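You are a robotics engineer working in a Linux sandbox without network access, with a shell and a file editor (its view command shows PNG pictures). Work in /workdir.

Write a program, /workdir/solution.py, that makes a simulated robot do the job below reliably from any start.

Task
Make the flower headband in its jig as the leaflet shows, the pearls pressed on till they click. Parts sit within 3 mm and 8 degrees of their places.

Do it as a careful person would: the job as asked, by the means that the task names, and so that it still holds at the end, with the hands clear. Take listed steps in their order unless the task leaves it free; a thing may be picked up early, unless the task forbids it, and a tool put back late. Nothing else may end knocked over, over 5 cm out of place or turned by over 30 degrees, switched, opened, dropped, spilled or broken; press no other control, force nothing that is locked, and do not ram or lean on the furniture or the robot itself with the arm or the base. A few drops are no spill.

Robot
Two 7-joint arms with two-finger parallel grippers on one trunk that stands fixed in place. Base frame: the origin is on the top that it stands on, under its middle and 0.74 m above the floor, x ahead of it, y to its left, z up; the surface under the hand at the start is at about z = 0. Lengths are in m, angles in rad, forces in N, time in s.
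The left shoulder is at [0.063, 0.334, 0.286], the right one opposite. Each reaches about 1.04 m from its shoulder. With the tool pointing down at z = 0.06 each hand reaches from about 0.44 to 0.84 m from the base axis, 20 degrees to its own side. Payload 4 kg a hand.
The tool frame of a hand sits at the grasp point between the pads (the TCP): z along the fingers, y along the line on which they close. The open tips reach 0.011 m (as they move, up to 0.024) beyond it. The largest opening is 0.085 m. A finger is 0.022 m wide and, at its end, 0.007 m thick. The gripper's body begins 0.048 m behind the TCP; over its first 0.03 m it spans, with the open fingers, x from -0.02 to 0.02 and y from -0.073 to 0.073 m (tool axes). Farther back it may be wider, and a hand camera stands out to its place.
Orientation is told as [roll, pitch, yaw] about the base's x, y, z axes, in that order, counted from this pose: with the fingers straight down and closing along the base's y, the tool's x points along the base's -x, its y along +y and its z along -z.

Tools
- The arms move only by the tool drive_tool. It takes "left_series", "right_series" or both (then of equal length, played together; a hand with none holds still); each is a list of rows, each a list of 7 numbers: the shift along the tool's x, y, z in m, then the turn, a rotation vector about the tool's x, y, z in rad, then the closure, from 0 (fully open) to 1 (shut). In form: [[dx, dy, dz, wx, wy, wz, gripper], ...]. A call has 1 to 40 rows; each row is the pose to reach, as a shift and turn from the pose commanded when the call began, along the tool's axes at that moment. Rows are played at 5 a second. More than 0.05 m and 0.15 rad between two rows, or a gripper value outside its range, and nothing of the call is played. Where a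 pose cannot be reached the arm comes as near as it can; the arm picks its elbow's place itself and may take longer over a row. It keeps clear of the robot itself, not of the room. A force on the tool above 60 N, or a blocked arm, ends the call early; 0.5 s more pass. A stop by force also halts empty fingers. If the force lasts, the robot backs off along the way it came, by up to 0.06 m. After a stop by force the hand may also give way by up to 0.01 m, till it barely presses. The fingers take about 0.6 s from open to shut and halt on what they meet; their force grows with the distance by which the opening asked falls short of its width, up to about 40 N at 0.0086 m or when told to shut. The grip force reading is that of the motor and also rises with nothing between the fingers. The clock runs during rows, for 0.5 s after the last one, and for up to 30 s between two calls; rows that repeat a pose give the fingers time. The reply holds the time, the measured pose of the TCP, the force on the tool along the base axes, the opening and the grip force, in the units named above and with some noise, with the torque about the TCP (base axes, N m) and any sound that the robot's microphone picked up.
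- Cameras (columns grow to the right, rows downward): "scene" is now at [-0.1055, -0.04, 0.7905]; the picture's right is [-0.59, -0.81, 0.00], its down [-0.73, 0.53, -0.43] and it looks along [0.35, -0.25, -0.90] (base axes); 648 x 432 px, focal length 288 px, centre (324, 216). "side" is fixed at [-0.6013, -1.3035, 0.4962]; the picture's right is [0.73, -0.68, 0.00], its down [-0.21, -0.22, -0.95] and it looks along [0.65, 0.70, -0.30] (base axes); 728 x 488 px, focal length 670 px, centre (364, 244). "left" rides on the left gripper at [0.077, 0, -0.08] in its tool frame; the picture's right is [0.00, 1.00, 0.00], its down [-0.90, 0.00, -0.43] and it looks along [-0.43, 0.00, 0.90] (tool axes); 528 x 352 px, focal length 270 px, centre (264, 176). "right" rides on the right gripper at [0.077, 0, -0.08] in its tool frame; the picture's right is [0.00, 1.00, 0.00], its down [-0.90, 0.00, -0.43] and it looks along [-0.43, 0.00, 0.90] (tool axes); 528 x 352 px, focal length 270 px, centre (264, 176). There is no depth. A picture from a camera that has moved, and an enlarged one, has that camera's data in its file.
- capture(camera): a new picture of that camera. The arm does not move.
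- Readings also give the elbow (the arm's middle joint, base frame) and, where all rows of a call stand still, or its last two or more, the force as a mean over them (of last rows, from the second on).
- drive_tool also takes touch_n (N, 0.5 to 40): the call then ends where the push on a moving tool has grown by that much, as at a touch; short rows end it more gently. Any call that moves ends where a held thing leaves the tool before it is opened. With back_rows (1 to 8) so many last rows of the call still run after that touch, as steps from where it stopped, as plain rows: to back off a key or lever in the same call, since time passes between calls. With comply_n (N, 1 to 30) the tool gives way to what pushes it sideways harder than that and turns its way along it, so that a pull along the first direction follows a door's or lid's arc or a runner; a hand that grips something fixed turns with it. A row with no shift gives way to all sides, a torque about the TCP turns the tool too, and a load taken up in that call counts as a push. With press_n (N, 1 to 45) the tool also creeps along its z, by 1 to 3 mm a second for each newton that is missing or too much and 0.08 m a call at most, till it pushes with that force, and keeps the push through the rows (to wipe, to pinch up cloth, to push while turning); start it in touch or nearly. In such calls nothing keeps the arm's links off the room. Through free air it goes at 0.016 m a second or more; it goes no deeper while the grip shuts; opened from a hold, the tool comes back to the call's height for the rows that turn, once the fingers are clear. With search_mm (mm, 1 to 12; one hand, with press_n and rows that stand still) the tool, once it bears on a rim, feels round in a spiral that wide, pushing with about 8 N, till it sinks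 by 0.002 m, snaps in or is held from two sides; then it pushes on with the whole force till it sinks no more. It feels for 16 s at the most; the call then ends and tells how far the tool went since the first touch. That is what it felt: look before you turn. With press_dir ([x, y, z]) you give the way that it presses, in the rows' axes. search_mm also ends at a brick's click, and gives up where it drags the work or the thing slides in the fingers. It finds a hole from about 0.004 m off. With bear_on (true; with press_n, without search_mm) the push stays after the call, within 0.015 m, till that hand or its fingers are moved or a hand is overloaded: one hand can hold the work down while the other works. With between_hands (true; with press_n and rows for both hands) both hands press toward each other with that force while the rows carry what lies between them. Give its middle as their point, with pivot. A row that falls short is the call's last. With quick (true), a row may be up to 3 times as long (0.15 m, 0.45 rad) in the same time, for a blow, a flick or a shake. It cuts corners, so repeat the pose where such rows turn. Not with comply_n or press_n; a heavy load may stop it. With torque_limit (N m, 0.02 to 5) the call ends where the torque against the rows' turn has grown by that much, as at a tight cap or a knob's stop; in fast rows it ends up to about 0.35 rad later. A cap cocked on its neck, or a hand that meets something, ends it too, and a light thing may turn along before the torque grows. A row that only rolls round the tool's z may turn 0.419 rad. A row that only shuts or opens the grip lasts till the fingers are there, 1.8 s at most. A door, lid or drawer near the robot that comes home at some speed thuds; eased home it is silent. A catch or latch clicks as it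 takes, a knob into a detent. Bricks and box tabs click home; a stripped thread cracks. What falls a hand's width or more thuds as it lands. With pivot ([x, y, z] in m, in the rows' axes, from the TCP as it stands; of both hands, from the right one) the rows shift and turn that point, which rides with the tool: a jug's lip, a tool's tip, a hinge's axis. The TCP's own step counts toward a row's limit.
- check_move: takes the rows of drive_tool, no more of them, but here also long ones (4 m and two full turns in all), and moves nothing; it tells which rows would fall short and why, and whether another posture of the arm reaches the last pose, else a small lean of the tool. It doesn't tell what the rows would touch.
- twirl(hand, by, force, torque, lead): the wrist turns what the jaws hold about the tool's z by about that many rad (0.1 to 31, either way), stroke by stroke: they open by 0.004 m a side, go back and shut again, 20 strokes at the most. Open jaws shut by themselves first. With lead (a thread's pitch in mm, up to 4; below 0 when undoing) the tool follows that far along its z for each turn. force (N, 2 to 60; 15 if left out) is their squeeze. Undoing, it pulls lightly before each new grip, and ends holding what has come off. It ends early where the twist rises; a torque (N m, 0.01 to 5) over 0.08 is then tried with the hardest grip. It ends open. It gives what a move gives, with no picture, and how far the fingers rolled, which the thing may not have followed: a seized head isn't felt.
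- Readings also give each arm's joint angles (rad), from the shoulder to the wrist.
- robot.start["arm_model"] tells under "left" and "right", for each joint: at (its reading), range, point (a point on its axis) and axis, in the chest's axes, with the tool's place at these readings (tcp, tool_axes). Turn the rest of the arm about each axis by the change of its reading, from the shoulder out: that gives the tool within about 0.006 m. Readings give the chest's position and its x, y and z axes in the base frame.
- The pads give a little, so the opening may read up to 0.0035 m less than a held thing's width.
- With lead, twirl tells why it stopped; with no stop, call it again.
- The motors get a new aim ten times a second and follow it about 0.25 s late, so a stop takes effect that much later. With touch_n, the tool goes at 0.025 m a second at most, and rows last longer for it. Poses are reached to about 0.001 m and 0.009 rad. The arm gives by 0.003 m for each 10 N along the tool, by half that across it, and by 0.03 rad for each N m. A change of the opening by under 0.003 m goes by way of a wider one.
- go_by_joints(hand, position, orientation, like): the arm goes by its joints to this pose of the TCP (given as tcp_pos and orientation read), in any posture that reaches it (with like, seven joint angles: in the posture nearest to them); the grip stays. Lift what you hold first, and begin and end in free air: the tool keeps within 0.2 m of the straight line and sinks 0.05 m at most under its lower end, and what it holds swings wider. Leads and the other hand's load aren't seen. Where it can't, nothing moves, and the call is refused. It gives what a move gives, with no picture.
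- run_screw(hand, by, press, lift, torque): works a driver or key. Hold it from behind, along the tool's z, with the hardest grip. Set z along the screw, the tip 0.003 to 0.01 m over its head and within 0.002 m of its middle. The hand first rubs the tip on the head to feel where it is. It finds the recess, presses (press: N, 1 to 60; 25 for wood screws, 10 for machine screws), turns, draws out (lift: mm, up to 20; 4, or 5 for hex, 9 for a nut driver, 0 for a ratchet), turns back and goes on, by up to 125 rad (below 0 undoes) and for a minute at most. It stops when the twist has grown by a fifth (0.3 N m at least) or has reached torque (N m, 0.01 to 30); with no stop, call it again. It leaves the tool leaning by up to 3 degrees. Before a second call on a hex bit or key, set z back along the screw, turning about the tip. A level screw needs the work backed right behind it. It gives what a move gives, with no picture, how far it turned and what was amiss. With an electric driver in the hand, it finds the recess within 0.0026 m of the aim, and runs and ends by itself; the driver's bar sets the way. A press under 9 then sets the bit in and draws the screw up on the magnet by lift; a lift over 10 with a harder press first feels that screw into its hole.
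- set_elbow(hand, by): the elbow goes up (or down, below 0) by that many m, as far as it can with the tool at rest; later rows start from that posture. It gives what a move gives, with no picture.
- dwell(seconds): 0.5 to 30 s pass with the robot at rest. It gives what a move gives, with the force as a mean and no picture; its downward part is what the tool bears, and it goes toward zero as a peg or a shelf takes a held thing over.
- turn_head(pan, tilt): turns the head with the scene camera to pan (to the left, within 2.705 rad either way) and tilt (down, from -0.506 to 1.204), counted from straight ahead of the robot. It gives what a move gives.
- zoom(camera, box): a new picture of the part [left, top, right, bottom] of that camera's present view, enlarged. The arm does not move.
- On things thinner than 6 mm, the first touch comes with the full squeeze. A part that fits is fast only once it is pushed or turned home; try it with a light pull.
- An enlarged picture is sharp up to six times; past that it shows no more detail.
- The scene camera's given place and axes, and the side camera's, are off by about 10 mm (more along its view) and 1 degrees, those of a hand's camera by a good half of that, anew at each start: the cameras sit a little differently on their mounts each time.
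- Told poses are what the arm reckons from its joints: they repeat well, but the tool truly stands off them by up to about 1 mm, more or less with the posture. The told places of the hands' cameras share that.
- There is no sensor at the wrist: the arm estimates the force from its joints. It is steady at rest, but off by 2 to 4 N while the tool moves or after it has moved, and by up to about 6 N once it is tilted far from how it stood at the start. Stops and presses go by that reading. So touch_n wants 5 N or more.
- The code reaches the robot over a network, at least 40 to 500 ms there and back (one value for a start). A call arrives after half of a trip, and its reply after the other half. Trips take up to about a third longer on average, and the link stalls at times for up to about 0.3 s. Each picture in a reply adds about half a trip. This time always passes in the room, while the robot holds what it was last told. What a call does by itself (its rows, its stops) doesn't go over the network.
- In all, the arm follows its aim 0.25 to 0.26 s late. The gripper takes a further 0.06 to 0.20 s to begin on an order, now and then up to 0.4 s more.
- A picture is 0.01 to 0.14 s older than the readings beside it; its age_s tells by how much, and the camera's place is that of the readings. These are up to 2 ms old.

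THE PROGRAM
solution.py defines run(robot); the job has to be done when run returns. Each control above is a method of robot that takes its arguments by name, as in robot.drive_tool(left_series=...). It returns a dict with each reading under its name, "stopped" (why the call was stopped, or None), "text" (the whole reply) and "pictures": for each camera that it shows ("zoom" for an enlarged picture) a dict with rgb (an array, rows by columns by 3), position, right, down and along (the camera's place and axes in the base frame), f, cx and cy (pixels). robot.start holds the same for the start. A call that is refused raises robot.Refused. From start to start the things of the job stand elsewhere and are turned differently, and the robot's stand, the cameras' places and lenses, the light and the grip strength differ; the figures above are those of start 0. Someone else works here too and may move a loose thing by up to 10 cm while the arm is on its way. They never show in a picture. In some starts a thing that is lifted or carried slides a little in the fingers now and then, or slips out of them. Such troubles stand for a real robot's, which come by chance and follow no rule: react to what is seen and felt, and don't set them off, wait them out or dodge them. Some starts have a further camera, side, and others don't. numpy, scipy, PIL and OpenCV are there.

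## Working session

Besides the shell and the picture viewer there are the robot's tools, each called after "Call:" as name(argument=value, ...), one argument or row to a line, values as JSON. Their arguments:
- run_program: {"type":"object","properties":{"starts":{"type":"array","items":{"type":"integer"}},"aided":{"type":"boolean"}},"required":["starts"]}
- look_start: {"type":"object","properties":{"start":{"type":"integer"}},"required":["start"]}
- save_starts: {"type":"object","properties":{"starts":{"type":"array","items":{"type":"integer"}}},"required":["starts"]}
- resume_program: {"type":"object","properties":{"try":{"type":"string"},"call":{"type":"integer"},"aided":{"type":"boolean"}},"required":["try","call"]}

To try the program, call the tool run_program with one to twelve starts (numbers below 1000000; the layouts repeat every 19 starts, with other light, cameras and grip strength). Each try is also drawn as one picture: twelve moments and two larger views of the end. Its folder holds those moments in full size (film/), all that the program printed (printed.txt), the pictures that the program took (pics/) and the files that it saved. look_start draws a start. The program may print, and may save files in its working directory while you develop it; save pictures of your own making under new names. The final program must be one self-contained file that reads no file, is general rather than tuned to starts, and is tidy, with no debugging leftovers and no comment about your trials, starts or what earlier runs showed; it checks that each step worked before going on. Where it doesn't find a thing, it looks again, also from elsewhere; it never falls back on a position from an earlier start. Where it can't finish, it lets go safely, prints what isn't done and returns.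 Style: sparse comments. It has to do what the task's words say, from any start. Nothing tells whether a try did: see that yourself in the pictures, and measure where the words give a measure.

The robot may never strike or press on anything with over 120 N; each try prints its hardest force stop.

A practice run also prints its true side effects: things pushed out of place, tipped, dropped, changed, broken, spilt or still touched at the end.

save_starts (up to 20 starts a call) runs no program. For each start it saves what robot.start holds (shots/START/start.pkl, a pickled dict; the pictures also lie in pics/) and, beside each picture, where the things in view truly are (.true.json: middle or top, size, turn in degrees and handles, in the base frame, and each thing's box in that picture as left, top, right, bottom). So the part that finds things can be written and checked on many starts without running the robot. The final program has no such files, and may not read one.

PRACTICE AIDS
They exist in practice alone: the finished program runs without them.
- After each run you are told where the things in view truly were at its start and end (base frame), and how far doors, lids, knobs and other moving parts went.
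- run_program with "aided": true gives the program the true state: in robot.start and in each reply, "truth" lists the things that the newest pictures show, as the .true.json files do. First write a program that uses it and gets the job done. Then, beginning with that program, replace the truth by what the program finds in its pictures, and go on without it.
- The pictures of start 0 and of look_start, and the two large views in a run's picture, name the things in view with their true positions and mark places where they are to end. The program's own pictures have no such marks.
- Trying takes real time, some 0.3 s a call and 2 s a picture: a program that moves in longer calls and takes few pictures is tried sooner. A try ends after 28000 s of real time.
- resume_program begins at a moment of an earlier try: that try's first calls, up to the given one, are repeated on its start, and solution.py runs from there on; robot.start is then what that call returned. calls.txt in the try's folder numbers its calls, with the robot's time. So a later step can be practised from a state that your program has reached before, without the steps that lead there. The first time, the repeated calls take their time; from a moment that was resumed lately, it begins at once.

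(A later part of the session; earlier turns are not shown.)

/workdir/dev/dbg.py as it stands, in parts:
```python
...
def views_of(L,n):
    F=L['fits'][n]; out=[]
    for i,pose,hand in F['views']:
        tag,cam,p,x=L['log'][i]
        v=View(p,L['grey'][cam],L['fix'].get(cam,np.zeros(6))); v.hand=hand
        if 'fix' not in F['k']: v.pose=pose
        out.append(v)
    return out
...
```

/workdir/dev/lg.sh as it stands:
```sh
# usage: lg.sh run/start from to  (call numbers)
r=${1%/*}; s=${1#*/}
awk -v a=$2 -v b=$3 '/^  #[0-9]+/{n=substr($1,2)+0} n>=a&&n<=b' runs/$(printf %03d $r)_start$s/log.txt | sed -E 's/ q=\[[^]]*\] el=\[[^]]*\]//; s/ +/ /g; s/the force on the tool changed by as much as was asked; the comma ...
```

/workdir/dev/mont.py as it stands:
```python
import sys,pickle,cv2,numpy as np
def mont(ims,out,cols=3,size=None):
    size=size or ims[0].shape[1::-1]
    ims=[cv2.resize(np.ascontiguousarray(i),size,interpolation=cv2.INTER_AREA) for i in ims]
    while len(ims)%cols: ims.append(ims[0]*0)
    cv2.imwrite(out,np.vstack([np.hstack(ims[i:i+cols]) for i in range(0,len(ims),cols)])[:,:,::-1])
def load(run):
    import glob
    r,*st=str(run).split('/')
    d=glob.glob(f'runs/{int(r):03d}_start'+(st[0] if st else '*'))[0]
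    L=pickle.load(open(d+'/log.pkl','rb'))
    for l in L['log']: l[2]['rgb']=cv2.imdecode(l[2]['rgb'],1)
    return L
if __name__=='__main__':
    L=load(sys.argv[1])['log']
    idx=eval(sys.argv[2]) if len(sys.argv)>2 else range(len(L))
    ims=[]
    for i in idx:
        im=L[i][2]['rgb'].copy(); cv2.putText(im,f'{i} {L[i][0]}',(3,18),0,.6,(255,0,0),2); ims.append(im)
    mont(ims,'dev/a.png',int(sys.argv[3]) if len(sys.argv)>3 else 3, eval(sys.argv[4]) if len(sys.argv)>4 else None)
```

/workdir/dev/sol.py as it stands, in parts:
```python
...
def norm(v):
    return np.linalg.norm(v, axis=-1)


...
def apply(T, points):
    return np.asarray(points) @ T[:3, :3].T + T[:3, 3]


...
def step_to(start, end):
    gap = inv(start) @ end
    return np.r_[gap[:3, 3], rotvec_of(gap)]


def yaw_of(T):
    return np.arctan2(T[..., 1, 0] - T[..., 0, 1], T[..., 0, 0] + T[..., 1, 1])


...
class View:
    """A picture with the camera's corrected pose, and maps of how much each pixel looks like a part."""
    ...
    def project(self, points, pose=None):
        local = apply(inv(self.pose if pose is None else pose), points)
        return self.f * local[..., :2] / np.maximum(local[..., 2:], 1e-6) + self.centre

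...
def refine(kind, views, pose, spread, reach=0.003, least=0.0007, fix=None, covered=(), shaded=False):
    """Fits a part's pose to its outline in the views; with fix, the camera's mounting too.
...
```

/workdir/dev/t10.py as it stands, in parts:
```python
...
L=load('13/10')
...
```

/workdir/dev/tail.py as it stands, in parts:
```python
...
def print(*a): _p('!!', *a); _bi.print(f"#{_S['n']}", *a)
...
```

View /workdir/dev/a.png

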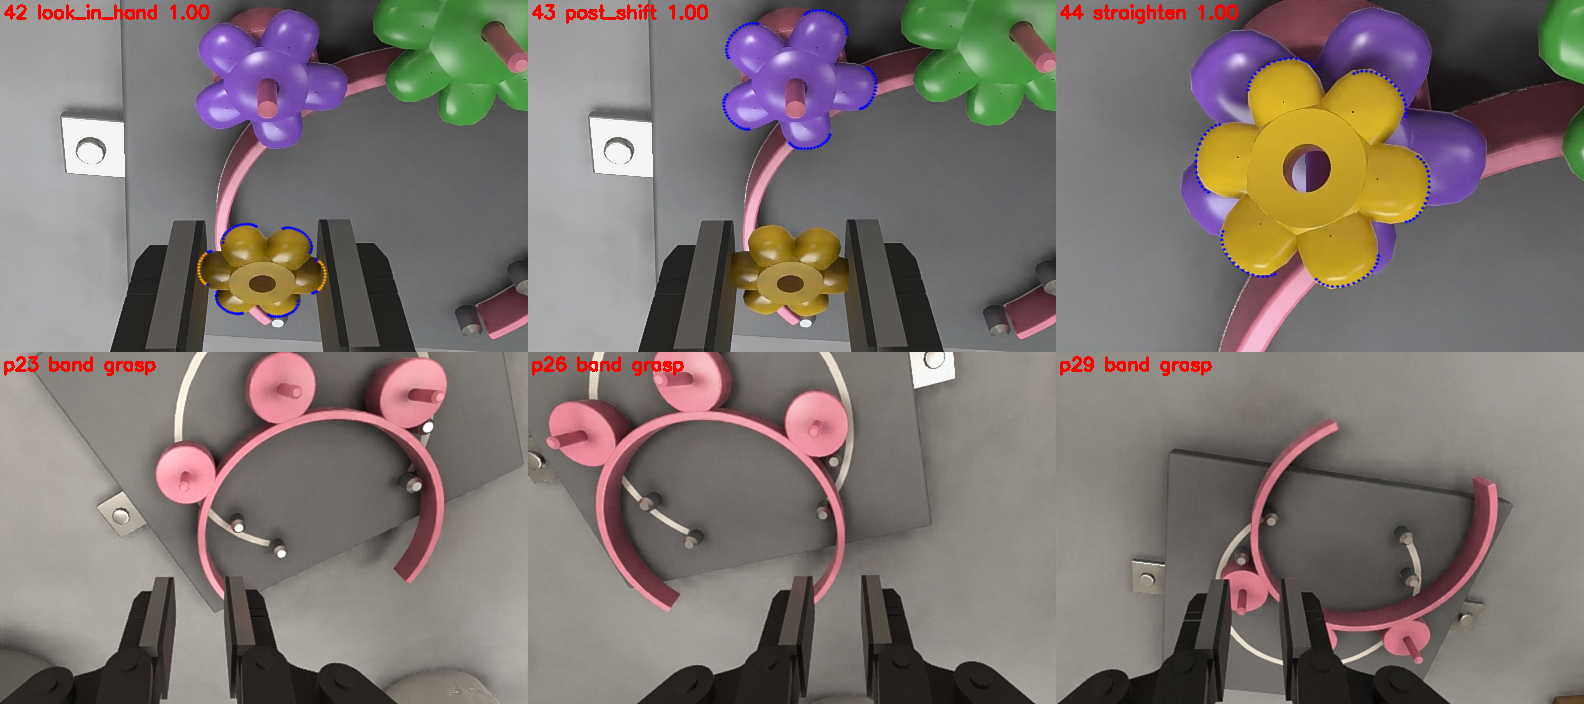

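```bash
cd /workdir && sh dev/lg.sh 14/14 385 475 230 | grep -E 'fit|!!|plan|touch_n' | cut -c1-230; echo; sh dev/lg.sh 14/0 316 331 230 | grep -E 'fit|!!|plan|touch_n'
```

```text
 #386 t=480.5 r n=6 p=[ 429.3 -129. 45.5] w=28.2 F=[2.2, 3.1, -0.4] {'touch_n': 8} 
 fit93 look_in_hand pearl p=[ 340.77 -251.15 71.68] yaw=-15.1 tilt=0.4 d=[-0.11 1.85 -2.65] [0 0. -0.] shares=[0.52, 0.52, 0.88, 0.88, 0.88] | truth d=[-0.23 1.85 -2.32] yaw=66.0 tilt=1
 fit94 post_shift white p=[ 346.9 -274.43 41. ] yaw=134.1 tilt=0.0 d=[-0.17 -0.35 0 ] [ 0. 0. -0.9] shares=[0.99, 0.99, 0.99] | truth d=[-0.1 0.57 0. ] yaw=-46.0 tilt=0
 #396 t=493.0 r n=7 p=[ 346.4 -276.6 73.3] w=16.0 F=[-0.4, 1.2, -0.2] {'touch_n': 10} 
 #398 t=495.8 r n=5 p=[ 346.7 -277.1 70.2] w=16.0 F=[-0.5, 1.0, 8.6] {'touch_n': 14} ['heard: snap']
 fit95 straighten band p=[ 270.32 -275.41 12. ] yaw=-0.5 tilt=0.0 d=[ 0.78 -0.89 0 ] [0 0 -0.5] shares=[0.8, 0.8, 0.78] | truth d=[ 0.32 0.59 0 ] yaw=-90.0 tilt=0
 plan right lean=6 hold=[11.69 60.42 26.93] w=0.005 twist=-33->-33
 fit96 grasp band p=[ 269.29 -274.57 12. ] yaw=-0.4 tilt=0.0 d=[-1.04 0.84 0 ] [0 0. 0.16] shares=[0.59, 0.64, 0.59] | truth d=[-0.71 1.43 0 ] yaw=-90.0 tilt=0
 #411 t=510.8 r n=6 p=[ 281.6 -214.7 39. ] w=19.5 F=[-0.4, 1.7, -0.7] {'touch_n': 8} 
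 #413 t=513.4 r n=2 p=[ 281.5 -214.7 38.9] w=5.1 F=[0.5, 1.4, -1.5] {'touch_n': 12} 
 fit97 straighten band p=[ 269.33 -274.72 12. ] yaw=-1.4 tilt=0.0 d=[-0.21 -0.2 0 ] [0 0. -1.42] shares=[0.73, 0.73, 0.6] | truth d=[-0.67 -0.11 0. ] yaw=-91.0 tilt=0
 plan right lean=6 hold=[11.69 60.42 26.93] w=0.005 twist=-34->-33
 fit98 grasp band p=[ 269.11 -273.91 12. ] yaw=-0.6 tilt=0.0 d=[-0.24 0.81 0. ] [0 0. 0.83] shares=[0.68, 0.7, 0.67] | truth d=[-0.89 0.71 0. ] yaw=-91.0 tilt=0
 #425 t=529.1 r n=6 p=[ 281.5 -214.1 38.9] w=19.2 F=[0.5, 3.1, -2.5] {'touch_n': 8} 
 #427 t=531.9 r n=2 p=[ 281.8 -214.4 38.9] w=4.8 F=[-0.2, 3.3, -0.7] {'touch_n': 12} 
 fit99 straighten band p=[ 269.91 -274.23 12. ] yaw=-1.2 tilt=0.0 d=[ 0.37 0.29 0 ] [0 0. -1.14] shares=[0.56, 0.58, 0.6] | truth d=[-0.09 0.39 0. ] yaw=-91.0 tilt=0
 plan right lean=6 hold=[11.69 60.42 26.93] w=0.005 twist=-34->-33
 fit100 grasp band p=[ 269.93 -273.58 12. ] yaw=-1.0 tilt=0.0 d=[ 0. 0.65 0 ] [0 0. 0.18] shares=[0.73, 0.76, 0.71] | truth d=[-0.08 1.04 0. ] yaw=-91.0 tilt=0
 #439 t=547.8 r n=6 p=[ 282.7 -213.4 38.5] w=19.2 F=[-0.9, 1.3, -0.3] {'touch_n': 8} 
 #441 t=550.8 r n=3 p=[ 281.8 -215. 38.6] w=4.8 F=[1.4, 2.7, -0.4] {'touch_n': 12} 
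 fit101 straighten band p=[ 269.48 -274.82 12. ] yaw=-1.1 tilt=0.0 d=[-0.06 -0.3 0 ] [0 0 -1.04] shares=[0.77, 0.77, 0.71] | truth d=[-0.52 0.18 0. ] yaw=-90.0 tilt=0
 plan right lean=6 hold=[11.69 60.42 26.93] w=0.005 twist=-33->-33
 fit102 grasp band p=[ 269.07 -273.77 12. ] yaw=-0.3 tilt=0.0 d=[-0.43 1.04 0. ] [0 0. 0.73] shares=[0.69, 0.72, 0.71] | truth d=[-0.93 1.23 0. ] yaw=-90.0 tilt=0
 #453 t=567.1 r n=6 p=[ 281.2 -214.2 39.2] w=19.5 F=[-0.3, 2.3, 0.8] {'touch_n': 8} 
 #455 t=569.9 r n=2 p=[ 281.4 -214.3 39.3] w=5.1 F=[1.1, 1.7, -0.3] {'touch_n': 12} 
 fit103 straighten band p=[ 269.39 -273.94 12. ] yaw=-1.2 tilt=0.0 d=[-0.15 0.59 0 ] [ 0. 0. -1.17] shares=[0.62, 0.62, 0.55] | truth d=[-0.62 0.68 0. ] yaw=-91.0 tilt=0
 plan right lean=6 hold=[11.69 60.42 26.93] w=0.005 twist=-34->-33
 fit104 grasp band p=[ 269.14 -273.35 12. ] yaw=-0.8 tilt=0.0 d=[-0.26 0.58 0 ] [0 0. 0.39] shares=[0.72, 0.76, 0.69] | truth d=[-0.86 1.27 0. ] yaw=-91.0 tilt=0
 #467 t=585.6 r n=6 p=[ 282.3 -213.4 39.1] w=18.2 F=[1.5, 0.9, 0.6] {'touch_n': 8} 
 #469 t=588.5 r n=3 p=[ 282.2 -214. 39.2] w=5.1 F=[0.6, 1.3, -0.5] {'touch_n': 12} 
!! Stopped: the band part would not sit true. Not done: the last check
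!! SCORE ban 0.7/-0/0/0; blu 0.1/-0/0/0; pur 1.0/-0/-1/0; gre 0.6/-0/-2/0; yel 0.1/-0/-1/0; yel 1.0/-0/-3/0; pin 0.6/-0/-3/0; whi 0.6/-0/-2/0; pea 0.1/-0/0/0; pea 1.0/-0/0/0; pea 0.6/-0/0/0
!! END todo=0 real=927s cpu=44s

 fit59 straighten band p=[ 270.13 -474.8 12. ] yaw=0.5 tilt=0.0 d=[-0.2 -0.19 0 ] [0 0 0.64] shares=[0.64, 0.64, 0.63] | truth d=[ 0.13 -0.42 0 ] yaw=-89.0 tilt=0
 fit60 straighten blue p=[ 325.79 -527.58 29. ] yaw=53.9 tilt=0.0 d=[0.59 0.24 0. ] [0 0 0.03] shares=[1.0, 1.0, 0.98] | truth d=[-0.21 -0.58 0. ] yaw=-90.0 tilt=0
 fit61 straighten purple p=[ 325.13 -420.82 29. ] yaw=-89.7 tilt=0.0 d=[-0.4 -0.68 0 ] [0 0 0.4] shares=[0.97, 0.99, 0.97] | truth d=[0.13 0.18 0. ] yaw=-89.0 tilt=0
 fit62 straighten green p=[ 347.23 -474.01 29. ] yaw=-89.8 tilt=0.0 d=[-0.72 -0.1 0 ] [0 0 0.32] shares=[0.98, 0.99, 0.98] | truth d=[ 0.23 -0.01 0. ] yaw=-90.0 tilt=0
 fit63 straighten yellow p=[ 325.82 -528.12 35. ] yaw=89.8 tilt=0.0 d=[ 0.07 -0.18 0. ] [0 0 -0.08] shares=[1.0, 1.0, 1.0] | truth d=[-0.18 -0.12 0. ] yaw=-90.0 tilt=0
 fit64 straighten yellow p=[ 325.58 -420.97 35. ] yaw=149.1 tilt=0.0 d=[ 0.33 -0.09 0. ] [0 0. -0.78] shares=[1.0, 1.0, 1.0] | truth d=[0.58 0.03 0. ] yaw=-31.0 tilt=0
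 fit65 straighten pink p=[ 346.92 -474.17 35. ] yaw=-30.0 tilt=0.0 d=[-0.64 0.29 0 ] [0 0. 0.11] shares=[0.99, 0.99, 0.99] | truth d=[-0.08 -0.17 0. ] yaw=-30.0 tilt=0
 fit66 straighten white p=[ 347.35 -474.19 41. ] yaw=-90.5 tilt=0.0 d=[-0.55 0.02 0 ] [0 0 -0.39] shares=[0.96, 0.96, 0.96] | truth d=[ 0.35 -0.19 0. ] yaw=-90.0 tilt=0
 fit67 straighten pearl p=[ 326.02 -527.77 45. ] yaw=-60.1 tilt=0.0 d=[-0.18 0.54 0. ] [ 0. 0 -0.] shares=[0.98, 1.0, 1.0] | truth d=[0.02 0.23 0. ] yaw=28.0 tilt=0
 fit68 straighten pearl p=[ 325.09 -421.06 45. ] yaw=-15.1 tilt=0.0 d=[-0.73 -0.04 0. ] [ 0. 0 0.] shares=[1.0, 1.0, 1.0] | truth d=[ 0.09 -0.06 0. ] yaw=73.0 tilt=0
 fit69 straighten pearl NONE p=[ 347.33 -474.74 51. ] yaw=-30.1 tilt=0.0 d=[0. 0. 0.] [0. 0. 0.] shares=[0.64, 0.64, 0.64, 0.64] | truth d=[ 0.33 -0.74 0. ] yaw=58.0 tilt=0
!! Stopped: the pearl part is not in its place. Not done: the last check
!! SCORE ban 0.4/-0/1/0; blu 1.2/-0/0/0; pur 0.8/-0/1/0; gre 0.8/-0/0/0; yel 0.4/-0/0/0; yel 0.8/-0/-1/0; pin 0.8/-0/0/0; whi 0.8/-0/0/0; pea 0.4/-0/0/0; pea 0.8/-0/0/0; pea 0.8/-0/0/0
!! END todo=0 real=639s cpu=33s
```

```bash
cd /workdir && export OMP_NUM_THREADS=1 && cat > dev/u1.py <<'E'
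import sys; sys.path.insert(0,'dev')
from dbg import *
import glob
names={'band': 'headband', 'green': 'leaf ring', 'pink': 'large petal ring', 'white': 'small petal ring', 'yellow': 'small petal ring', 'blue': 'medium petal ring', 'purple': 'medium petal ring', 'pearl': 'snap pearl'}
B=[]
for r in sys.argv[1:]:
  for d in sorted(glob.glob(f'runs/{int(r):03d}_start*')):
    s=d.split('start')[1]; L=load(f'{r}/{s}')
    for n,F in enumerate(L['fits']):
        if F['spread'] is not None: continue
        i,pose,hand=F['views'][0]; tag,cam,p,x=L['log'][i]
        c=[t for t in x['truth'] if t['name']==names[F['kind']]]
        t=min(c,key=lambda t:norm(np.array(t['centre'])-F['out'][0][:3,3])) if c else None
        p=dict(p); p['rgb']=cv2.imencode('.png',p['rgb'])[1]
        B.append(dict(id=f'{r}/{s}:{n}',who=F['who'],kind=F['kind'],pic=p,grey=L['grey'][cam],cam=pose,hand=hand,pose=F['pose'],a=F['a'],k=F['k'],out=F['out'],truth=t))
pickle.dump(B,open('dev/bench2.pkl','wb')); print(len(B))
E
python3 dev/u1.py 14
cat > dev/bw.py <<'E'
import sys; sys.path.insert(0,'dev')
from dbg import *
B=pickle.load(open('dev/bench2.pkl','rb'))
def view(o):
    p=dict(o['pic']); p['rgb']=cv2.imdecode(p['rgb'],1); v=View(p,o['grey']); v.pose=o['cam']; v.hand=o['hand']; return v
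E
cat > dev/u2.py <<'E'
from bw import *
for o in B:
    if o['who']!='look_in_hand' or o['kind']=='band': continue
    v=view(o); k=o['kind']; tool=v.hand[0]; pose=o['pose']
    tn=0.1*(k!='pearl')
    f=refine(k,[v],pose,[.004]*3+[tn]*3,.006,covered=o['a'][1])
    f=refine(k,[v],f.pose,[.004]*3+[tn]*3,0,covered=o['a'][1],shaded=True)
    R=tool[:3,:3]; d=R.T@(f.pose-pose)[:3,3]; s=R.T@(pose[:3,3]-v.eye); s/=norm(s); perp=np.cross([0,1,0],s)
    rv=np.degrees(R.T@pose[:3,:3]@step_to(pose,f.pose)[3:])
    tr=R.T@(np.array(o['truth']['centre'])-pose[:3,3]); od=R.T@(o['out'][0]-pose)[:3,3]
    print(f"{o['id']:9} {k:6} sh={f.share:.2f} along={d@s*1e3:5.1f} perp={d@perp*1e3:5.1f} y={d[1]*1e3:5.1f} rot={rv.round(1)} | out along={od@s*1e3:5.1f} | truth along={tr@s*1e3:5.1f} perp={tr@perp*1e3:5.1f} tilt={o['truth']['tilt']}")
E
python3 dev/u2.py
```

```text
756
14/0:14   blue   sh=1.00 along=  1.5 perp=  0.0 y= -0.2 rot=[-0.1 -1.  -0.6] | out along=  0.0 | truth along= -0.0 perp= -0.4 tilt=1
14/0:19   purple sh=0.95 along=  0.7 perp=  0.2 y= -0.1 rot=[ 0.5  0.9 -0. ] | out along= -0.1 | truth along=  0.1 perp= -0.0 tilt=0
14/0:24   green  sh=0.99 along=  1.0 perp=  0.9 y= -0.1 rot=[-0.4  0.9  0. ] | out along= -0.4 | truth along=  0.9 perp=  0.4 tilt=0
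14/0:29   yellow sh=0.95 along=  0.7 perp=  0.5 y= -0.1 rot=[-0.  -2.7 -0.2] | out along= -0.5 | truth along=  0.2 perp=  0.5 tilt=1
14/0:34   yellow sh=0.99 along=  0.3 perp=  0.2 y= -0.2 rot=[ 1.4  0.6 -0.3] | out along= -0.1 | truth along= -0.8 perp= -0.5 tilt=2
14/0:39   pink   sh=0.96 along=  0.2 perp=  0.1 y= -0.1 rot=[-0.9  0.  -0.1] | out along= -0.1 | truth along=  0.2 perp= -0.8 tilt=0
14/0:44   white  sh=0.91 along=  0.3 perp=  0.3 y= -0.2 rot=[-0.6 -1.2  0.1] | out along= -0.2 | truth along=  0.5 perp= -0.2 tilt=1
14/0:49   pearl  sh=0.62 along=-22.3 perp= -1.7 y=  0.5 rot=[0. 0. 0.] | out along=  0.1 | truth along=  1.1 perp= -0.9 tilt=2
14/0:53   pearl  sh=1.00 along=  1.7 perp=  0.5 y= -0.2 rot=[-0.  0. -0.] | out along= -0.4 | truth along=  0.6 perp= -0.3 tilt=2
14/0:57   pearl  sh=1.00 along=  1.7 perp= -0.1 y=  0.0 rot=[-0. -0.  0.] | out along=  0.1 | truth along=  0.8 perp= -1.3 tilt=2
14/10:22  blue   sh=1.00 along= -0.3 perp= -0.1 y=  0.0 rot=[ 0.1  1.1 -0.1] | out along= -0.0 | truth along=  0.1 perp= -0.8 tilt=2
14/10:27  purple sh=0.94 along=  1.1 perp= -0.0 y= -0.1 rot=[0.4 0.4 0.4] | out along= -0.0 | truth along=  0.8 perp= -0.7 tilt=0
14/10:32  green  sh=0.99 along=  1.0 perp= -0.0 y= -0.1 rot=[0.4 0.2 0.1] | out along=  0.2 | truth along=  0.9 perp= -0.2 tilt=0
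14/10:37  yellow sh=1.00 along=  1.2 perp=  0.0 y= -0.1 rot=[-0.8 -0.2  0.2] | out along= -0.0 | truth along=  0.5 perp= -0.3 tilt=1
14/10:42  yellow sh=1.00 along=  1.8 perp= -0.0 y= -0.1 rot=[-0.9 -0.5 -0.1] | out along=  0.0 | truth along=  1.0 perp= -1.0 tilt=1
14/10:47  pink   sh=0.91 along=  0.2 perp=  0.0 y=  0.0 rot=[0.7 0.1 0.5] | out along=  0.0 | truth along=  0.7 perp= -0.4 tilt=0
14/10:52  white  sh=0.53 along= -1.1 perp=  1.5 y=  0.1 rot=[ -0.2 -10.    0.6] | out along= -0.2 | truth along=  0.1 perp= -0.5 tilt=1
14/10:57  pearl  sh=0.93 along=  1.6 perp=  0.1 y= -0.0 rot=[0. 0. 0.] | out along=  0.0 | truth along=  0.9 perp= -1.5 tilt=1
14/10:61  pearl  sh=0.93 along=  1.2 perp=  0.3 y= -0.0 rot=[-0.  0.  0.] | out along= -0.2 | truth along=  0.1 perp= -0.4 tilt=0
14/10:65  pearl  sh=0.91 along=  0.9 perp=  0.2 y= -0.0 rot=[-0.  0. -0.] | out along= -0.1 | truth along=  0.5 perp= -0.8 tilt=0
14/12:22  blue   sh=0.98 along=  1.3 perp=  0.0 y=  0.1 rot=[-0.8  0.8  0.1] | out along=  0.2 | truth along=  0.8 perp= -0.5 tilt=1
14/12:27  purple sh=0.98 along=  1.4 perp=  0.1 y=  0.1 rot=[-0.5 -0.6 -0. ] | out along= -0.0 | truth along= -0.2 perp=  0.1 tilt=0
14/12:32  green  sh=0.99 along=  0.5 perp=  0.5 y=  0.1 rot=[-1.   0.8 -0.1] | out along= -0.2 | truth along=  0.2 perp= -0.2 tilt=1
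14/12:37  yellow sh=1.00 along=  1.9 perp= -0.0 y=  0.1 rot=[-1.4  0.5  0.2] | out along=  2.2 | truth along=  1.0 perp= -0.1 tilt=2
14/12:42  yellow sh=1.00 along=  2.3 perp=  0.0 y=  0.3 rot=[-1.2 -1.2  0. ] | out along=  1.2 | truth along= -0.1 perp= -0.2 tilt=1
14/12:47  pink   sh=0.95 along=  0.1 perp= -0.2 y=  0.2 rot=[ 0.4 -0.3 -0.2] | out along=  0.2 | truth along=  0.2 perp= -0.1 tilt=0
14/12:52  white  sh=0.92 along=  0.2 perp= -0.0 y=  0.1 rot=[-0.8 -1.9  0.1] | out along= -0.1 | truth along= -0.1 perp= -0.2 tilt=0
14/12:57  pearl  sh=0.97 along=  2.2 perp=  0.1 y=  0.2 rot=[-0.  0.  0.] | out along= -0.0 | truth along=  0.3 perp= -0.6 tilt=1
14/12:61  pearl  sh=0.88 along=  0.9 perp=  0.2 y=  0.1 rot=[0. 0. 0.] | out along= -0.1 | truth along=  0.7 perp= -0.8 tilt=3
14/12:65  pearl  sh=0.96 along=  2.2 perp=  0.3 y=  0.2 rot=[0. 0. 0.] | out along=  2.3 | truth along=  0.4 perp=  0.2 tilt=1
14/13:22  blue   sh=0.88 along= -1.9 perp= -2.2 y=  0.2 rot=[-0.1 -0.1  0.5] | out along= -2.1 | truth along= -2.2 perp= -3.8 tilt=0
14/13:27  purple sh=1.00 along=  0.7 perp=  0.9 y=  0.3 rot=[0.9 0.7 0.2] | out along= -0.5 | truth along= -0.2 perp=  0.3 tilt=1
14/13:32  green  sh=0.96 along=  0.2 perp=  1.0 y=  0.4 rot=[-0.2  1.   0.3] | out along= -0.6 | truth along=  0.7 perp=  0.1 tilt=1
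14/13:37  yellow sh=0.98 along=  1.5 perp=  0.6 y=  0.2 rot=[-1.  -2.9  0.3] | out along= -0.5 | truth along=  1.0 perp= -0.8 tilt=0
14/13:42  yellow sh=1.00 along=  1.1 perp=  0.4 y=  0.2 rot=[-0.4  0.  -0. ] | out along= -0.3 | truth along=  0.5 perp=  0.1 tilt=0
14/13:47  pink   sh=0.91 along=  1.2 perp=  0.4 y=  0.3 rot=[-0.3 -0.6  0.5] | out along= -0.3 | truth along=  1.0 perp= -0.7 tilt=1
14/13:52  white  sh=0.93 along= -0.1 perp=  0.4 y=  0.3 rot=[-1.1 -2.2  0.1] | out along= -0.3 | truth along=  0.0 perp=  0.1 tilt=1
14/13:57  pearl  sh=0.49 along=-16.7 perp=  0.5 y=  1.4 rot=[ 0.  0. -0.] | out along=  2.4 | truth along=  0.6 perp= -0.2 tilt=1
14/13:61  pearl  sh=0.88 along=  1.1 perp=  0.4 y=  0.3 rot=[-0.  0.  0.] | out along= -0.3 | truth along=  0.3 perp= -0.8 tilt=1
14/13:65  pearl  sh=0.89 along=  1.5 perp=  1.0 y=  0.2 rot=[-0.  0.  0.] | out along= -1.0 | truth along=  0.7 perp=  0.7 tilt=2
14/14:22  blue   sh=0.97 along=  1.7 perp=  0.0 y= -1.0 rot=[ 1.4 -0.1  0.2] | out along=  0.1 | truth along=  0.8 perp= -0.3 tilt=1
14/14:27  purple sh=0.97 along=  0.6 perp=  0.0 y= -1.2 rot=[-0.3  0.7  0.9] | out along=  0.2 | truth along=  0.1 perp= -0.6 tilt=1
14/14:32  green  sh=0.93 along=  0.5 perp=  0.5 y= -1.0 rot=[ 0.8  0.7 -0.2] | out along= -0.2 | truth along= -0.6 perp=  0.2 tilt=1
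14/14:37  yellow sh=0.92 along=  0.2 perp=  0.3 y= -1.2 rot=[2.1 1.  0.8] | out along= -0.2 | truth along=  0.5 perp= -0.3 tilt=1
14/14:42  yellow sh=1.00 along=  2.0 perp= -0.5 y= -1.0 rot=[ 1.4 -0.2  0.4] | out along=  0.6 | truth along=  0.3 perp= -0.1 tilt=2
14/14:47  pink   sh=0.97 along=  0.7 perp=  0.2 y= -1.0 rot=[ 0.8 -0.3  0.5] | out along= -0.2 | truth along= -0.1 perp=  0.1 tilt=1
14/14:52  white  sh=0.86 along=  0.1 perp=  0.2 y= -1.0 rot=[ 1.2 -0.5  0.4] | out along= -0.3 | truth along=  0.2 perp=  0.1 tilt=1
14/14:57  pearl  sh=0.89 along=  0.1 perp=  0.1 y= -1.2 rot=[ 0.  0. -0.] | out along= -0.1 | truth along=  0.7 perp= -0.1 tilt=1
14/14:61  pearl  sh=0.28 along=-10.5 perp=  0.5 y=  2.7 rot=[-0.  0. -0.] | out along=  0.0 | truth along=-43.5 perp=-34.2 tilt=14
14/14:89  pearl  sh=0.45 along=-15.3 perp= -1.7 y= -1.3 rot=[0. 0. 0.] | out along=  0.4 | truth along= -1.2 perp= -0.5 tilt=1
14/14:93  pearl  sh=0.54 along=-11.6 perp= -0.6 y= -1.0 rot=[0. 0. 0.] | out along=  3.1 | truth along=  0.1 perp=  0.3 tilt=1
14/15:24  blue   sh=0.95 along=  0.7 perp=  0.1 y=  0.1 rot=[0.4 0.8 0.1] | out along= -0.1 | truth along=  0.2 perp= -0.6 tilt=1
14/15:29  purple sh=0.94 along=  1.0 perp= -0.5 y=  0.0 rot=[ 1.  -0.3 -0.1] | out along=  0.4 | truth along=  0.3 perp= -1.4 tilt=1
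14/15:34  green  sh=0.97 along= -4.9 perp= -3.4 y=  0.1 rot=[-0.2  1.4 -0.4] | out along= -4.3 | truth along= -5.3 perp= -4.1 tilt=0
14/15:39  yellow sh=1.00 along=  0.9 perp=  0.3 y=  0.1 rot=[0.5 0.5 0.2] | out along= -0.2 | truth along=  0.5 perp= -0.1 tilt=0
14/15:44  yellow sh=1.00 along=  1.0 perp=  0.0 y=  0.1 rot=[-1.2 -2.4 -0. ] | out along=  0.0 | truth along=  0.4 perp= -0.5 tilt=1
14/15:49  pink   sh=0.97 along=  0.2 perp=  0.0 y=  0.1 rot=[-0.4 -0.   0.1] | out along= -0.0 | truth along=  0.5 perp= -0.1 tilt=1
14/15:54  white  sh=0.96 along= -1.7 perp= -1.8 y=  0.1 rot=[-0.4 -1.2  0.1] | out along= -2.8 | truth along= -1.8 perp= -2.2 tilt=1
14/15:59  pearl  sh=0.94 along=  1.9 perp=  0.3 y=  0.1 rot=[-0.  0. -0.] | out along= -0.2 | truth along=  0.5 perp= -0.6 tilt=1
14/15:63  pearl  sh=0.85 along=  0.7 perp=  0.5 y=  0.1 rot=[0. 0. 0.] | out along= -0.3 | truth along=  1.8 perp= -0.6 tilt=0
14/15:67  pearl  sh=0.93 along=  1.7 perp=  0.1 y=  0.1 rot=[0. 0. 0.] | out along= -0.0 | truth along=  1.3 perp= -0.7 tilt=1
14/16:22  blue   sh=0.95 along=  0.6 perp=  0.3 y=  0.0 rot=[-0.7  1.   0.1] | out along= -0.4 | truth along= -0.4 perp=  0.9 tilt=0
14/16:27  purple sh=0.98 along=  1.5 perp=  0.1 y= -0.0 rot=[-0.7  0.3  0.1] | out along= -0.2 | truth along=  0.0 perp=  0.4 tilt=1
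14/16:32  green  sh=0.99 along=  0.3 perp=  0.6 y=  0.0 rot=[-0.5  0.3 -0. ] | out along= -0.3 | truth along= -0.0 perp=  0.1 tilt=1
14/16:37  yellow sh=1.00 along=  0.4 perp= -0.0 y=  0.1 rot=[-0.4  0.3  0.1] | out along=  0.0 | truth along=  0.2 perp=  0.1 tilt=1
14/16:42  yellow sh=0.98 along=  0.9 perp=  0.4 y=  0.1 rot=[-2.  -2.3  0.1] | out along= -0.3 | truth along=  0.4 perp=  0.1 tilt=1
14/16:47  pink   sh=0.93 along= -0.1 perp=  0.0 y=  0.1 rot=[-0.1  0.1 -0. ] | out along= -0.0 | truth along=  0.3 perp=  0.2 tilt=0
14/16:52  white  sh=0.87 along= -0.6 perp=  0.6 y=  0.1 rot=[-1.5 -1.  -0. ] | out along= -0.5 | truth along=  0.1 perp=  0.3 tilt=1
14/16:57  pearl  sh=0.96 along=  0.6 perp= -0.0 y=  0.0 rot=[-0. -0. -0.] | out along=  0.0 | truth along=  0.0 perp= -0.4 tilt=0
14/16:61  pearl  sh=0.94 along=  1.3 perp=  0.2 y=  0.1 rot=[ 0.  0. -0.] | out along= -0.1 | truth along=  0.3 perp=  0.1 tilt=1
14/16:65  pearl  sh=0.93 along=  0.2 perp=  0.3 y=  0.1 rot=[ 0. -0. -0.] | out along= -0.2 | truth along= -0.3 perp=  0.1 tilt=2
14/17:22  blue   sh=0.92 along=  1.5 perp= -0.1 y= -0.5 rot=[0.3 0.4 0.2] | out along=  0.1 | truth along=  0.2 perp= -0.2 tilt=0
14/17:27  purple sh=1.00 along=  0.8 perp=  0.1 y=  0.1 rot=[0.7 0.6 0.2] | out along=  0.0 | truth along= -0.5 perp=  0.0 tilt=1
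14/17:32  green  sh=0.99 along=  0.6 perp=  0.0 y=  0.1 rot=[-0.4  0.3  0.1] | out along=  0.1 | truth along=  0.6 perp= -0.6 tilt=1
14/17:37  yellow sh=0.99 along=  1.3 perp= -0.5 y=  0.0 rot=[-1.  -2.   0.8] | out along=  0.4 | truth along=  0.2 perp= -0.3 tilt=1
14/17:42  yellow sh=1.00 along=  1.6 perp=  0.3 y= -0.5 rot=[ 1.3 -1.  -0.2] | out along= -0.3 | truth along= -0.7 perp=  1.0 tilt=2
14/17:47  pink   sh=0.96 along=  0.5 perp= -0.1 y= -0.4 rot=[1.1 0.7 0.2] | out along=  0.0 | truth along= -0.1 perp=  0.6 tilt=0
14/17:52  white  sh=0.90 along= -0.4 perp=  0.3 y= -0.5 rot=[ 0.7 -0.8  0. ] | out along= -0.3 | truth along= -0.2 perp=  0.3 tilt=1
14/17:57  pearl  sh=0.92 along=  2.3 perp=  0.1 y= -0.7 rot=[ 0. -0.  0.] | out along=  2.5 | truth along=  0.5 perp= -0.0 tilt=1
14/17:61  pearl  sh=0.47 along=-10.5 perp=  1.4 y= -0.6 rot=[-0.  0. -0.] | out along= -0.0 | truth along=  0.6 perp= -0.2 tilt=1
14/17:65  pearl  sh=0.86 along=  0.9 perp=  0.3 y= -0.5 rot=[-0. -0.  0.] | out along= -0.1 | truth along=  0.6 perp= -0.1 tilt=0
14/18:22  blue   sh=0.98 along=  1.0 perp=  0.2 y= -0.1 rot=[-0.5  0.9  0.2] | out along= -0.0 | truth along=  0.4 perp=  0.1 tilt=1
14/18:27  purple sh=0.92 along= -2.6 perp= -2.1 y= -0.4 rot=[0.8 1.4 0.1] | out along= -2.1 | truth along= -2.2 perp= -1.6 tilt=1
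14/18:32  green  sh=0.99 along=  0.6 perp=  0.2 y= -0.2 rot=[-0.5  0.9  0.5] | out along=  0.0 | truth along= -0.6 perp=  0.0 tilt=1
14/18:37  yellow sh=1.00 along=  0.8 perp= -0.2 y= -0.2 rot=[-1.2  0.2  0.2] | out along=  0.1 | truth along= -0.4 perp=  0.3 tilt=2
14/18:42  yellow sh=1.00 along=  0.2 perp=  0.0 y= -0.3 rot=[0.2 1.1 0.1] | out along= -0.0 | truth along= -0.2 perp=  0.4 tilt=1
14/18:47  pink   sh=0.94 along= -0.1 perp=  0.1 y= -0.2 rot=[-0.6 -0.1  0.1] | out along= -0.1 | truth along= -1.1 perp=  0.8 tilt=1
14/18:52  white  sh=0.93 along= -0.5 perp=  0.1 y= -0.2 rot=[-0.6 -1.2  0.1] | out along= -0.2 | truth along= -1.3 perp=  0.6 tilt=1
14/18:57  pearl  sh=0.40 along=-26.6 perp= -2.9 y= -0.7 rot=[ 0. -0.  0.] | out along=  0.5 | truth along= -1.1 perp= -0.5 tilt=2
14/18:61  pearl  sh=0.51 along=-29.1 perp= -2.0 y= -0.8 rot=[-0.  0.  0.] | out along= -0.0 | truth along= -0.2 perp=  0.9 tilt=0
14/18:65  pearl  sh=0.39 along=-19.4 perp=  0.9 y= -1.4 rot=[-0. -0.  0.] | out along=  0.1 | truth along=  0.1 perp= -0.1 tilt=1
14/3:22   blue   sh=1.00 along=  0.9 perp=  0.5 y= -0.2 rot=[1.  1.1 0.1] | out along= -0.2 | truth along= -0.3 perp=  0.8 tilt=1
14/3:27   blue   sh=1.00 along=  1.2 perp=  0.1 y= -0.2 rot=[ 0.   0.5 -0.1] | out along=  0.0 | truth along= -0.5 perp=  0.4 tilt=0
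14/3:32   purple sh=0.92 along=  0.1 perp=  0.1 y=  0.1 rot=[-1.2  0.1  0. ] | out along= -0.1 | truth along= -0.5 perp= -0.4 tilt=1
14/3:37   green  sh=0.99 along=  0.5 perp= -0.0 y=  0.2 rot=[-0.5  0.6  0.1] | out along=  0.1 | truth along= -0.2 perp=  0.3 tilt=1
14/3:42   yellow sh=0.91 along=  1.3 perp= -0.6 y=  0.2 rot=[ 1.5 -1.3  0.4] | out along=  0.6 | truth along= -0.1 perp=  0.3 tilt=1
14/3:47   yellow sh=1.00 along=  2.0 perp=  0.3 y= -0.0 rot=[ 0.3 -2.6  0.9] | out along=  0.2 | truth along= -0.9 perp=  0.6 tilt=1
14/3:52   pink   sh=0.95 along=  0.4 perp= -0.3 y=  0.2 rot=[-0.2  0.7 -0.4] | out along=  0.2 | truth along= -0.3 perp=  0.6 tilt=0
14/3:57   white  sh=0.93 along=  1.1 perp= -0.0 y=  0.2 rot=[-0.3 -1.9 -0.3] | out along=  0.1 | truth along=  0.2 perp= -0.3 tilt=0
14/3:62   pearl  sh=0.86 along=  2.1 perp=  0.0 y=  0.2 rot=[ 0.  0. -0.] | out along= -0.1 | truth along= -0.2 perp=  0.2 tilt=0
14/3:66   pearl  sh=0.45 along=-19.4 perp= -1.2 y= -0.4 rot=[ 0. -0. -0.] | out along=  0.0 | truth along=  0.4 perp=  0.7 tilt=1
14/3:70   pearl  sh=0.53 along=-16.5 perp= -1.3 y= -0.2 rot=[-0. -0. -0.] | out along=  0.0 | truth along=  0.1 perp=  0.1 tilt=2
14/6:30   blue   sh=1.00 along=  1.1 perp=  0.3 y=  0.0 rot=[-0.6  0.7 -0.2] | out along= -0.0 | truth along= -0.1 perp=  0.3 tilt=1
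14/6:35   purple sh=0.97 along= -2.0 perp= -1.2 y= -0.6 rot=[-0.   1.   0.2] | out along= -0.7 | truth along= -2.1 perp= -1.8 tilt=1
14/6:40   green  sh=1.00 along=  1.8 perp=  1.3 y= -0.5 rot=[-1.5  0.1  0.2] | out along=  1.2 | truth along=  1.4 perp= -0.3 tilt=1
14/6:45   yellow sh=1.00 along=  1.6 perp=  0.3 y= -0.5 rot=[-0.4  0.2  0.1] | out along= -0.2 | truth along=  0.8 perp= -0.1 tilt=1
14/6:50   yellow sh=0.97 along=  1.7 perp=  0.4 y= -0.4 rot=[ 0.  -1.2 -0.4] | out along=  0.9 | truth along=  0.7 perp=  0.0 tilt=1
14/6:55   pink   sh=0.97 along= -4.3 perp= -2.8 y= -0.5 rot=[0.2 0.2 0.4] | out along= -4.2 | truth along= -4.5 perp= -3.9 tilt=0
14/6:60   white  sh=0.87 along=  0.3 perp=  0.5 y= -0.5 rot=[ 0.4 -1.9  0. ] | out along= -0.3 | truth along=  1.1 perp= -0.6 tilt=1
14/6:65   pearl  sh=0.89 along=  1.3 perp=  0.3 y= -0.6 rot=[ 0. -0.  0.] | out along= -0.2 | truth along=  1.4 perp= -1.6 tilt=0
14/6:69   pearl  sh=0.81 along=  1.7 perp=  0.2 y= -0.6 rot=[-0.  0. -0.] | out along= -0.1 | truth along=  0.5 perp= -0.6 tilt=1
14/6:73   pearl  sh=0.84 along=  1.3 perp=  0.2 y= -0.5 rot=[0. 0. 0.] | out along= -0.1 | truth along=  0.8 perp= -1.2 tilt=2
14/9:22   blue   sh=1.00 along=  1.0 perp= -0.0 y= -0.1 rot=[0.9 0.7 0.2] | out along=  0.0 | truth along= -0.6 perp= -0.3 tilt=1
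14/9:27   purple sh=0.98 along=  0.2 perp= -0.6 y=  0.1 rot=[ 0.7  1.3 -0.1] | out along=  0.3 | truth along= -0.3 perp=  0.7 tilt=1
14/9:32   green  sh=0.99 along=  2.2 perp= -0.4 y=  0.1 rot=[-0.6  0.8 -0.1] | out along=  2.5 | truth along=  2.5 perp= -0.8 tilt=1
14/9:37   yellow sh=0.97 along=  0.6 perp= -0.9 y= -0.0 rot=[-1.3  0.8  0.3] | out along=  0.7 | truth along=  1.0 perp= -0.6 tilt=1
14/9:42   yellow sh=1.00 along= -1.1 perp= -1.3 y= -0.1 rot=[-0.   3.4  0.1] | out along=  3.4 | truth along= -2.5 perp= -1.1 tilt=3
```

```bash
cd /workdir && export OMP_NUM_THREADS=1 && python3 dev/dbg.py c3 k1 14/0:69,68,49 14/14:93,103,104
```

```text
(no output)
```

View /workdir/dev/a.png

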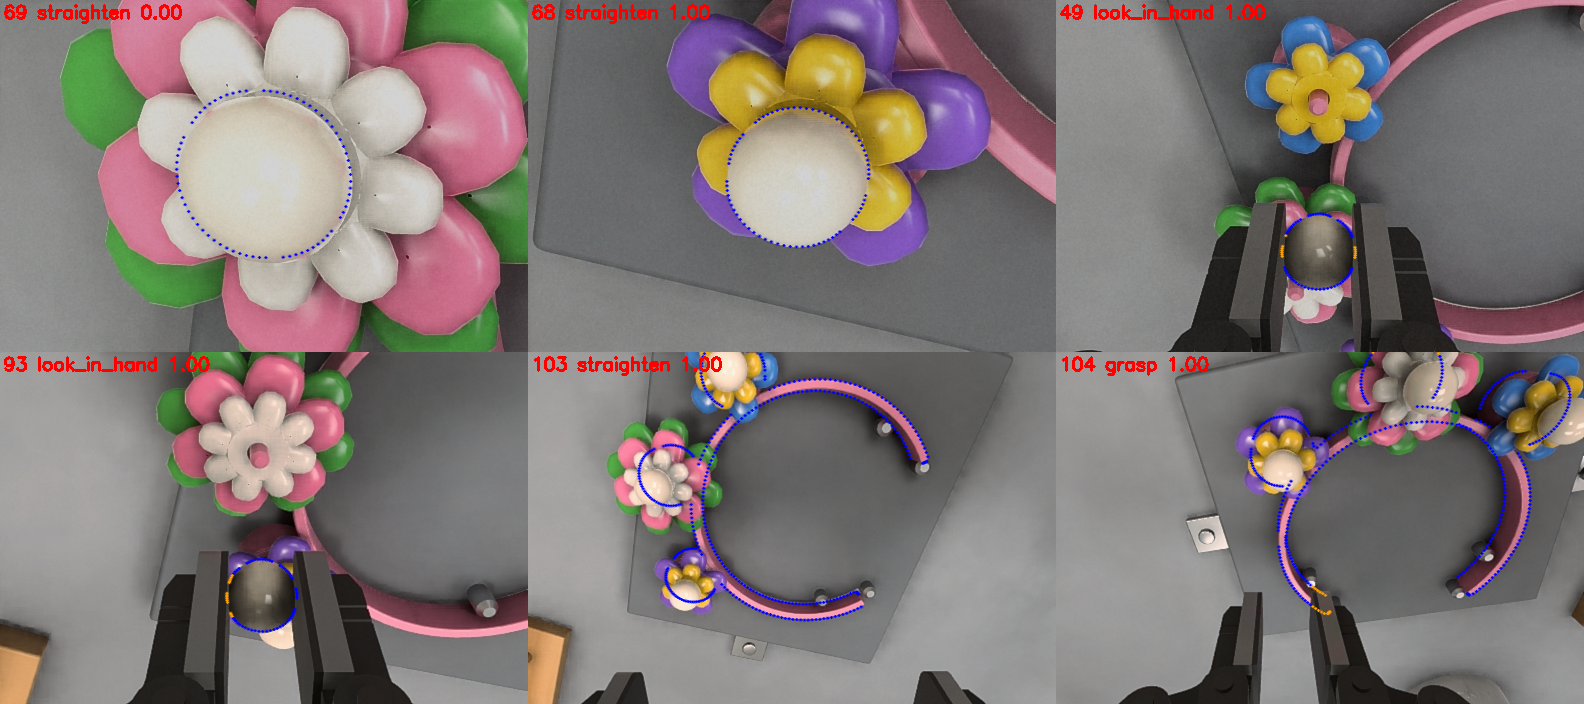

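```bash
cd /workdir && export OMP_NUM_THREADS=1 && cat > dev/u3.py <<'E'
import sys; sys.path.insert(0,'dev')
from dbg import *
L=load('14/17'); jig=L['jig']
n=[i for i,F in enumerate(L['fits']) if F['kind']=='arc' and len(F['views'])>=5][-1]
vs=views_of(L,n); jig=L['fits'][n]['out'][0]; print(jig[:3,3],np.degrees(yaw_of(jig)))
ims=[]
for z in (0,0.012,0.016):
    acc=[]
    for v in vs:
        o=np.arange(-.1,.1,.0004); x,y=np.meshgrid(o,o); P=apply(jig,np.stack([x,y,0*x+z],-1)); px=v.project(P).astype(np.float32)
        acc.append(cv2.remap(v.rgb,px[...,0],px[...,1],cv2.INTER_LINEAR))
    im=np.clip(np.median(acc,0)*160,0,255).astype(np.uint8)
    for k in range(0,500,50): im[k,::4]=(255,0,0); im[::4,k]=(255,0,0)
    ims.append(im)
mont(ims,'dev/a.png',3)
E
python3 dev/u3.py
```

```text
[ 0.27 -0.08  0.01] 0.3456572648781014
```

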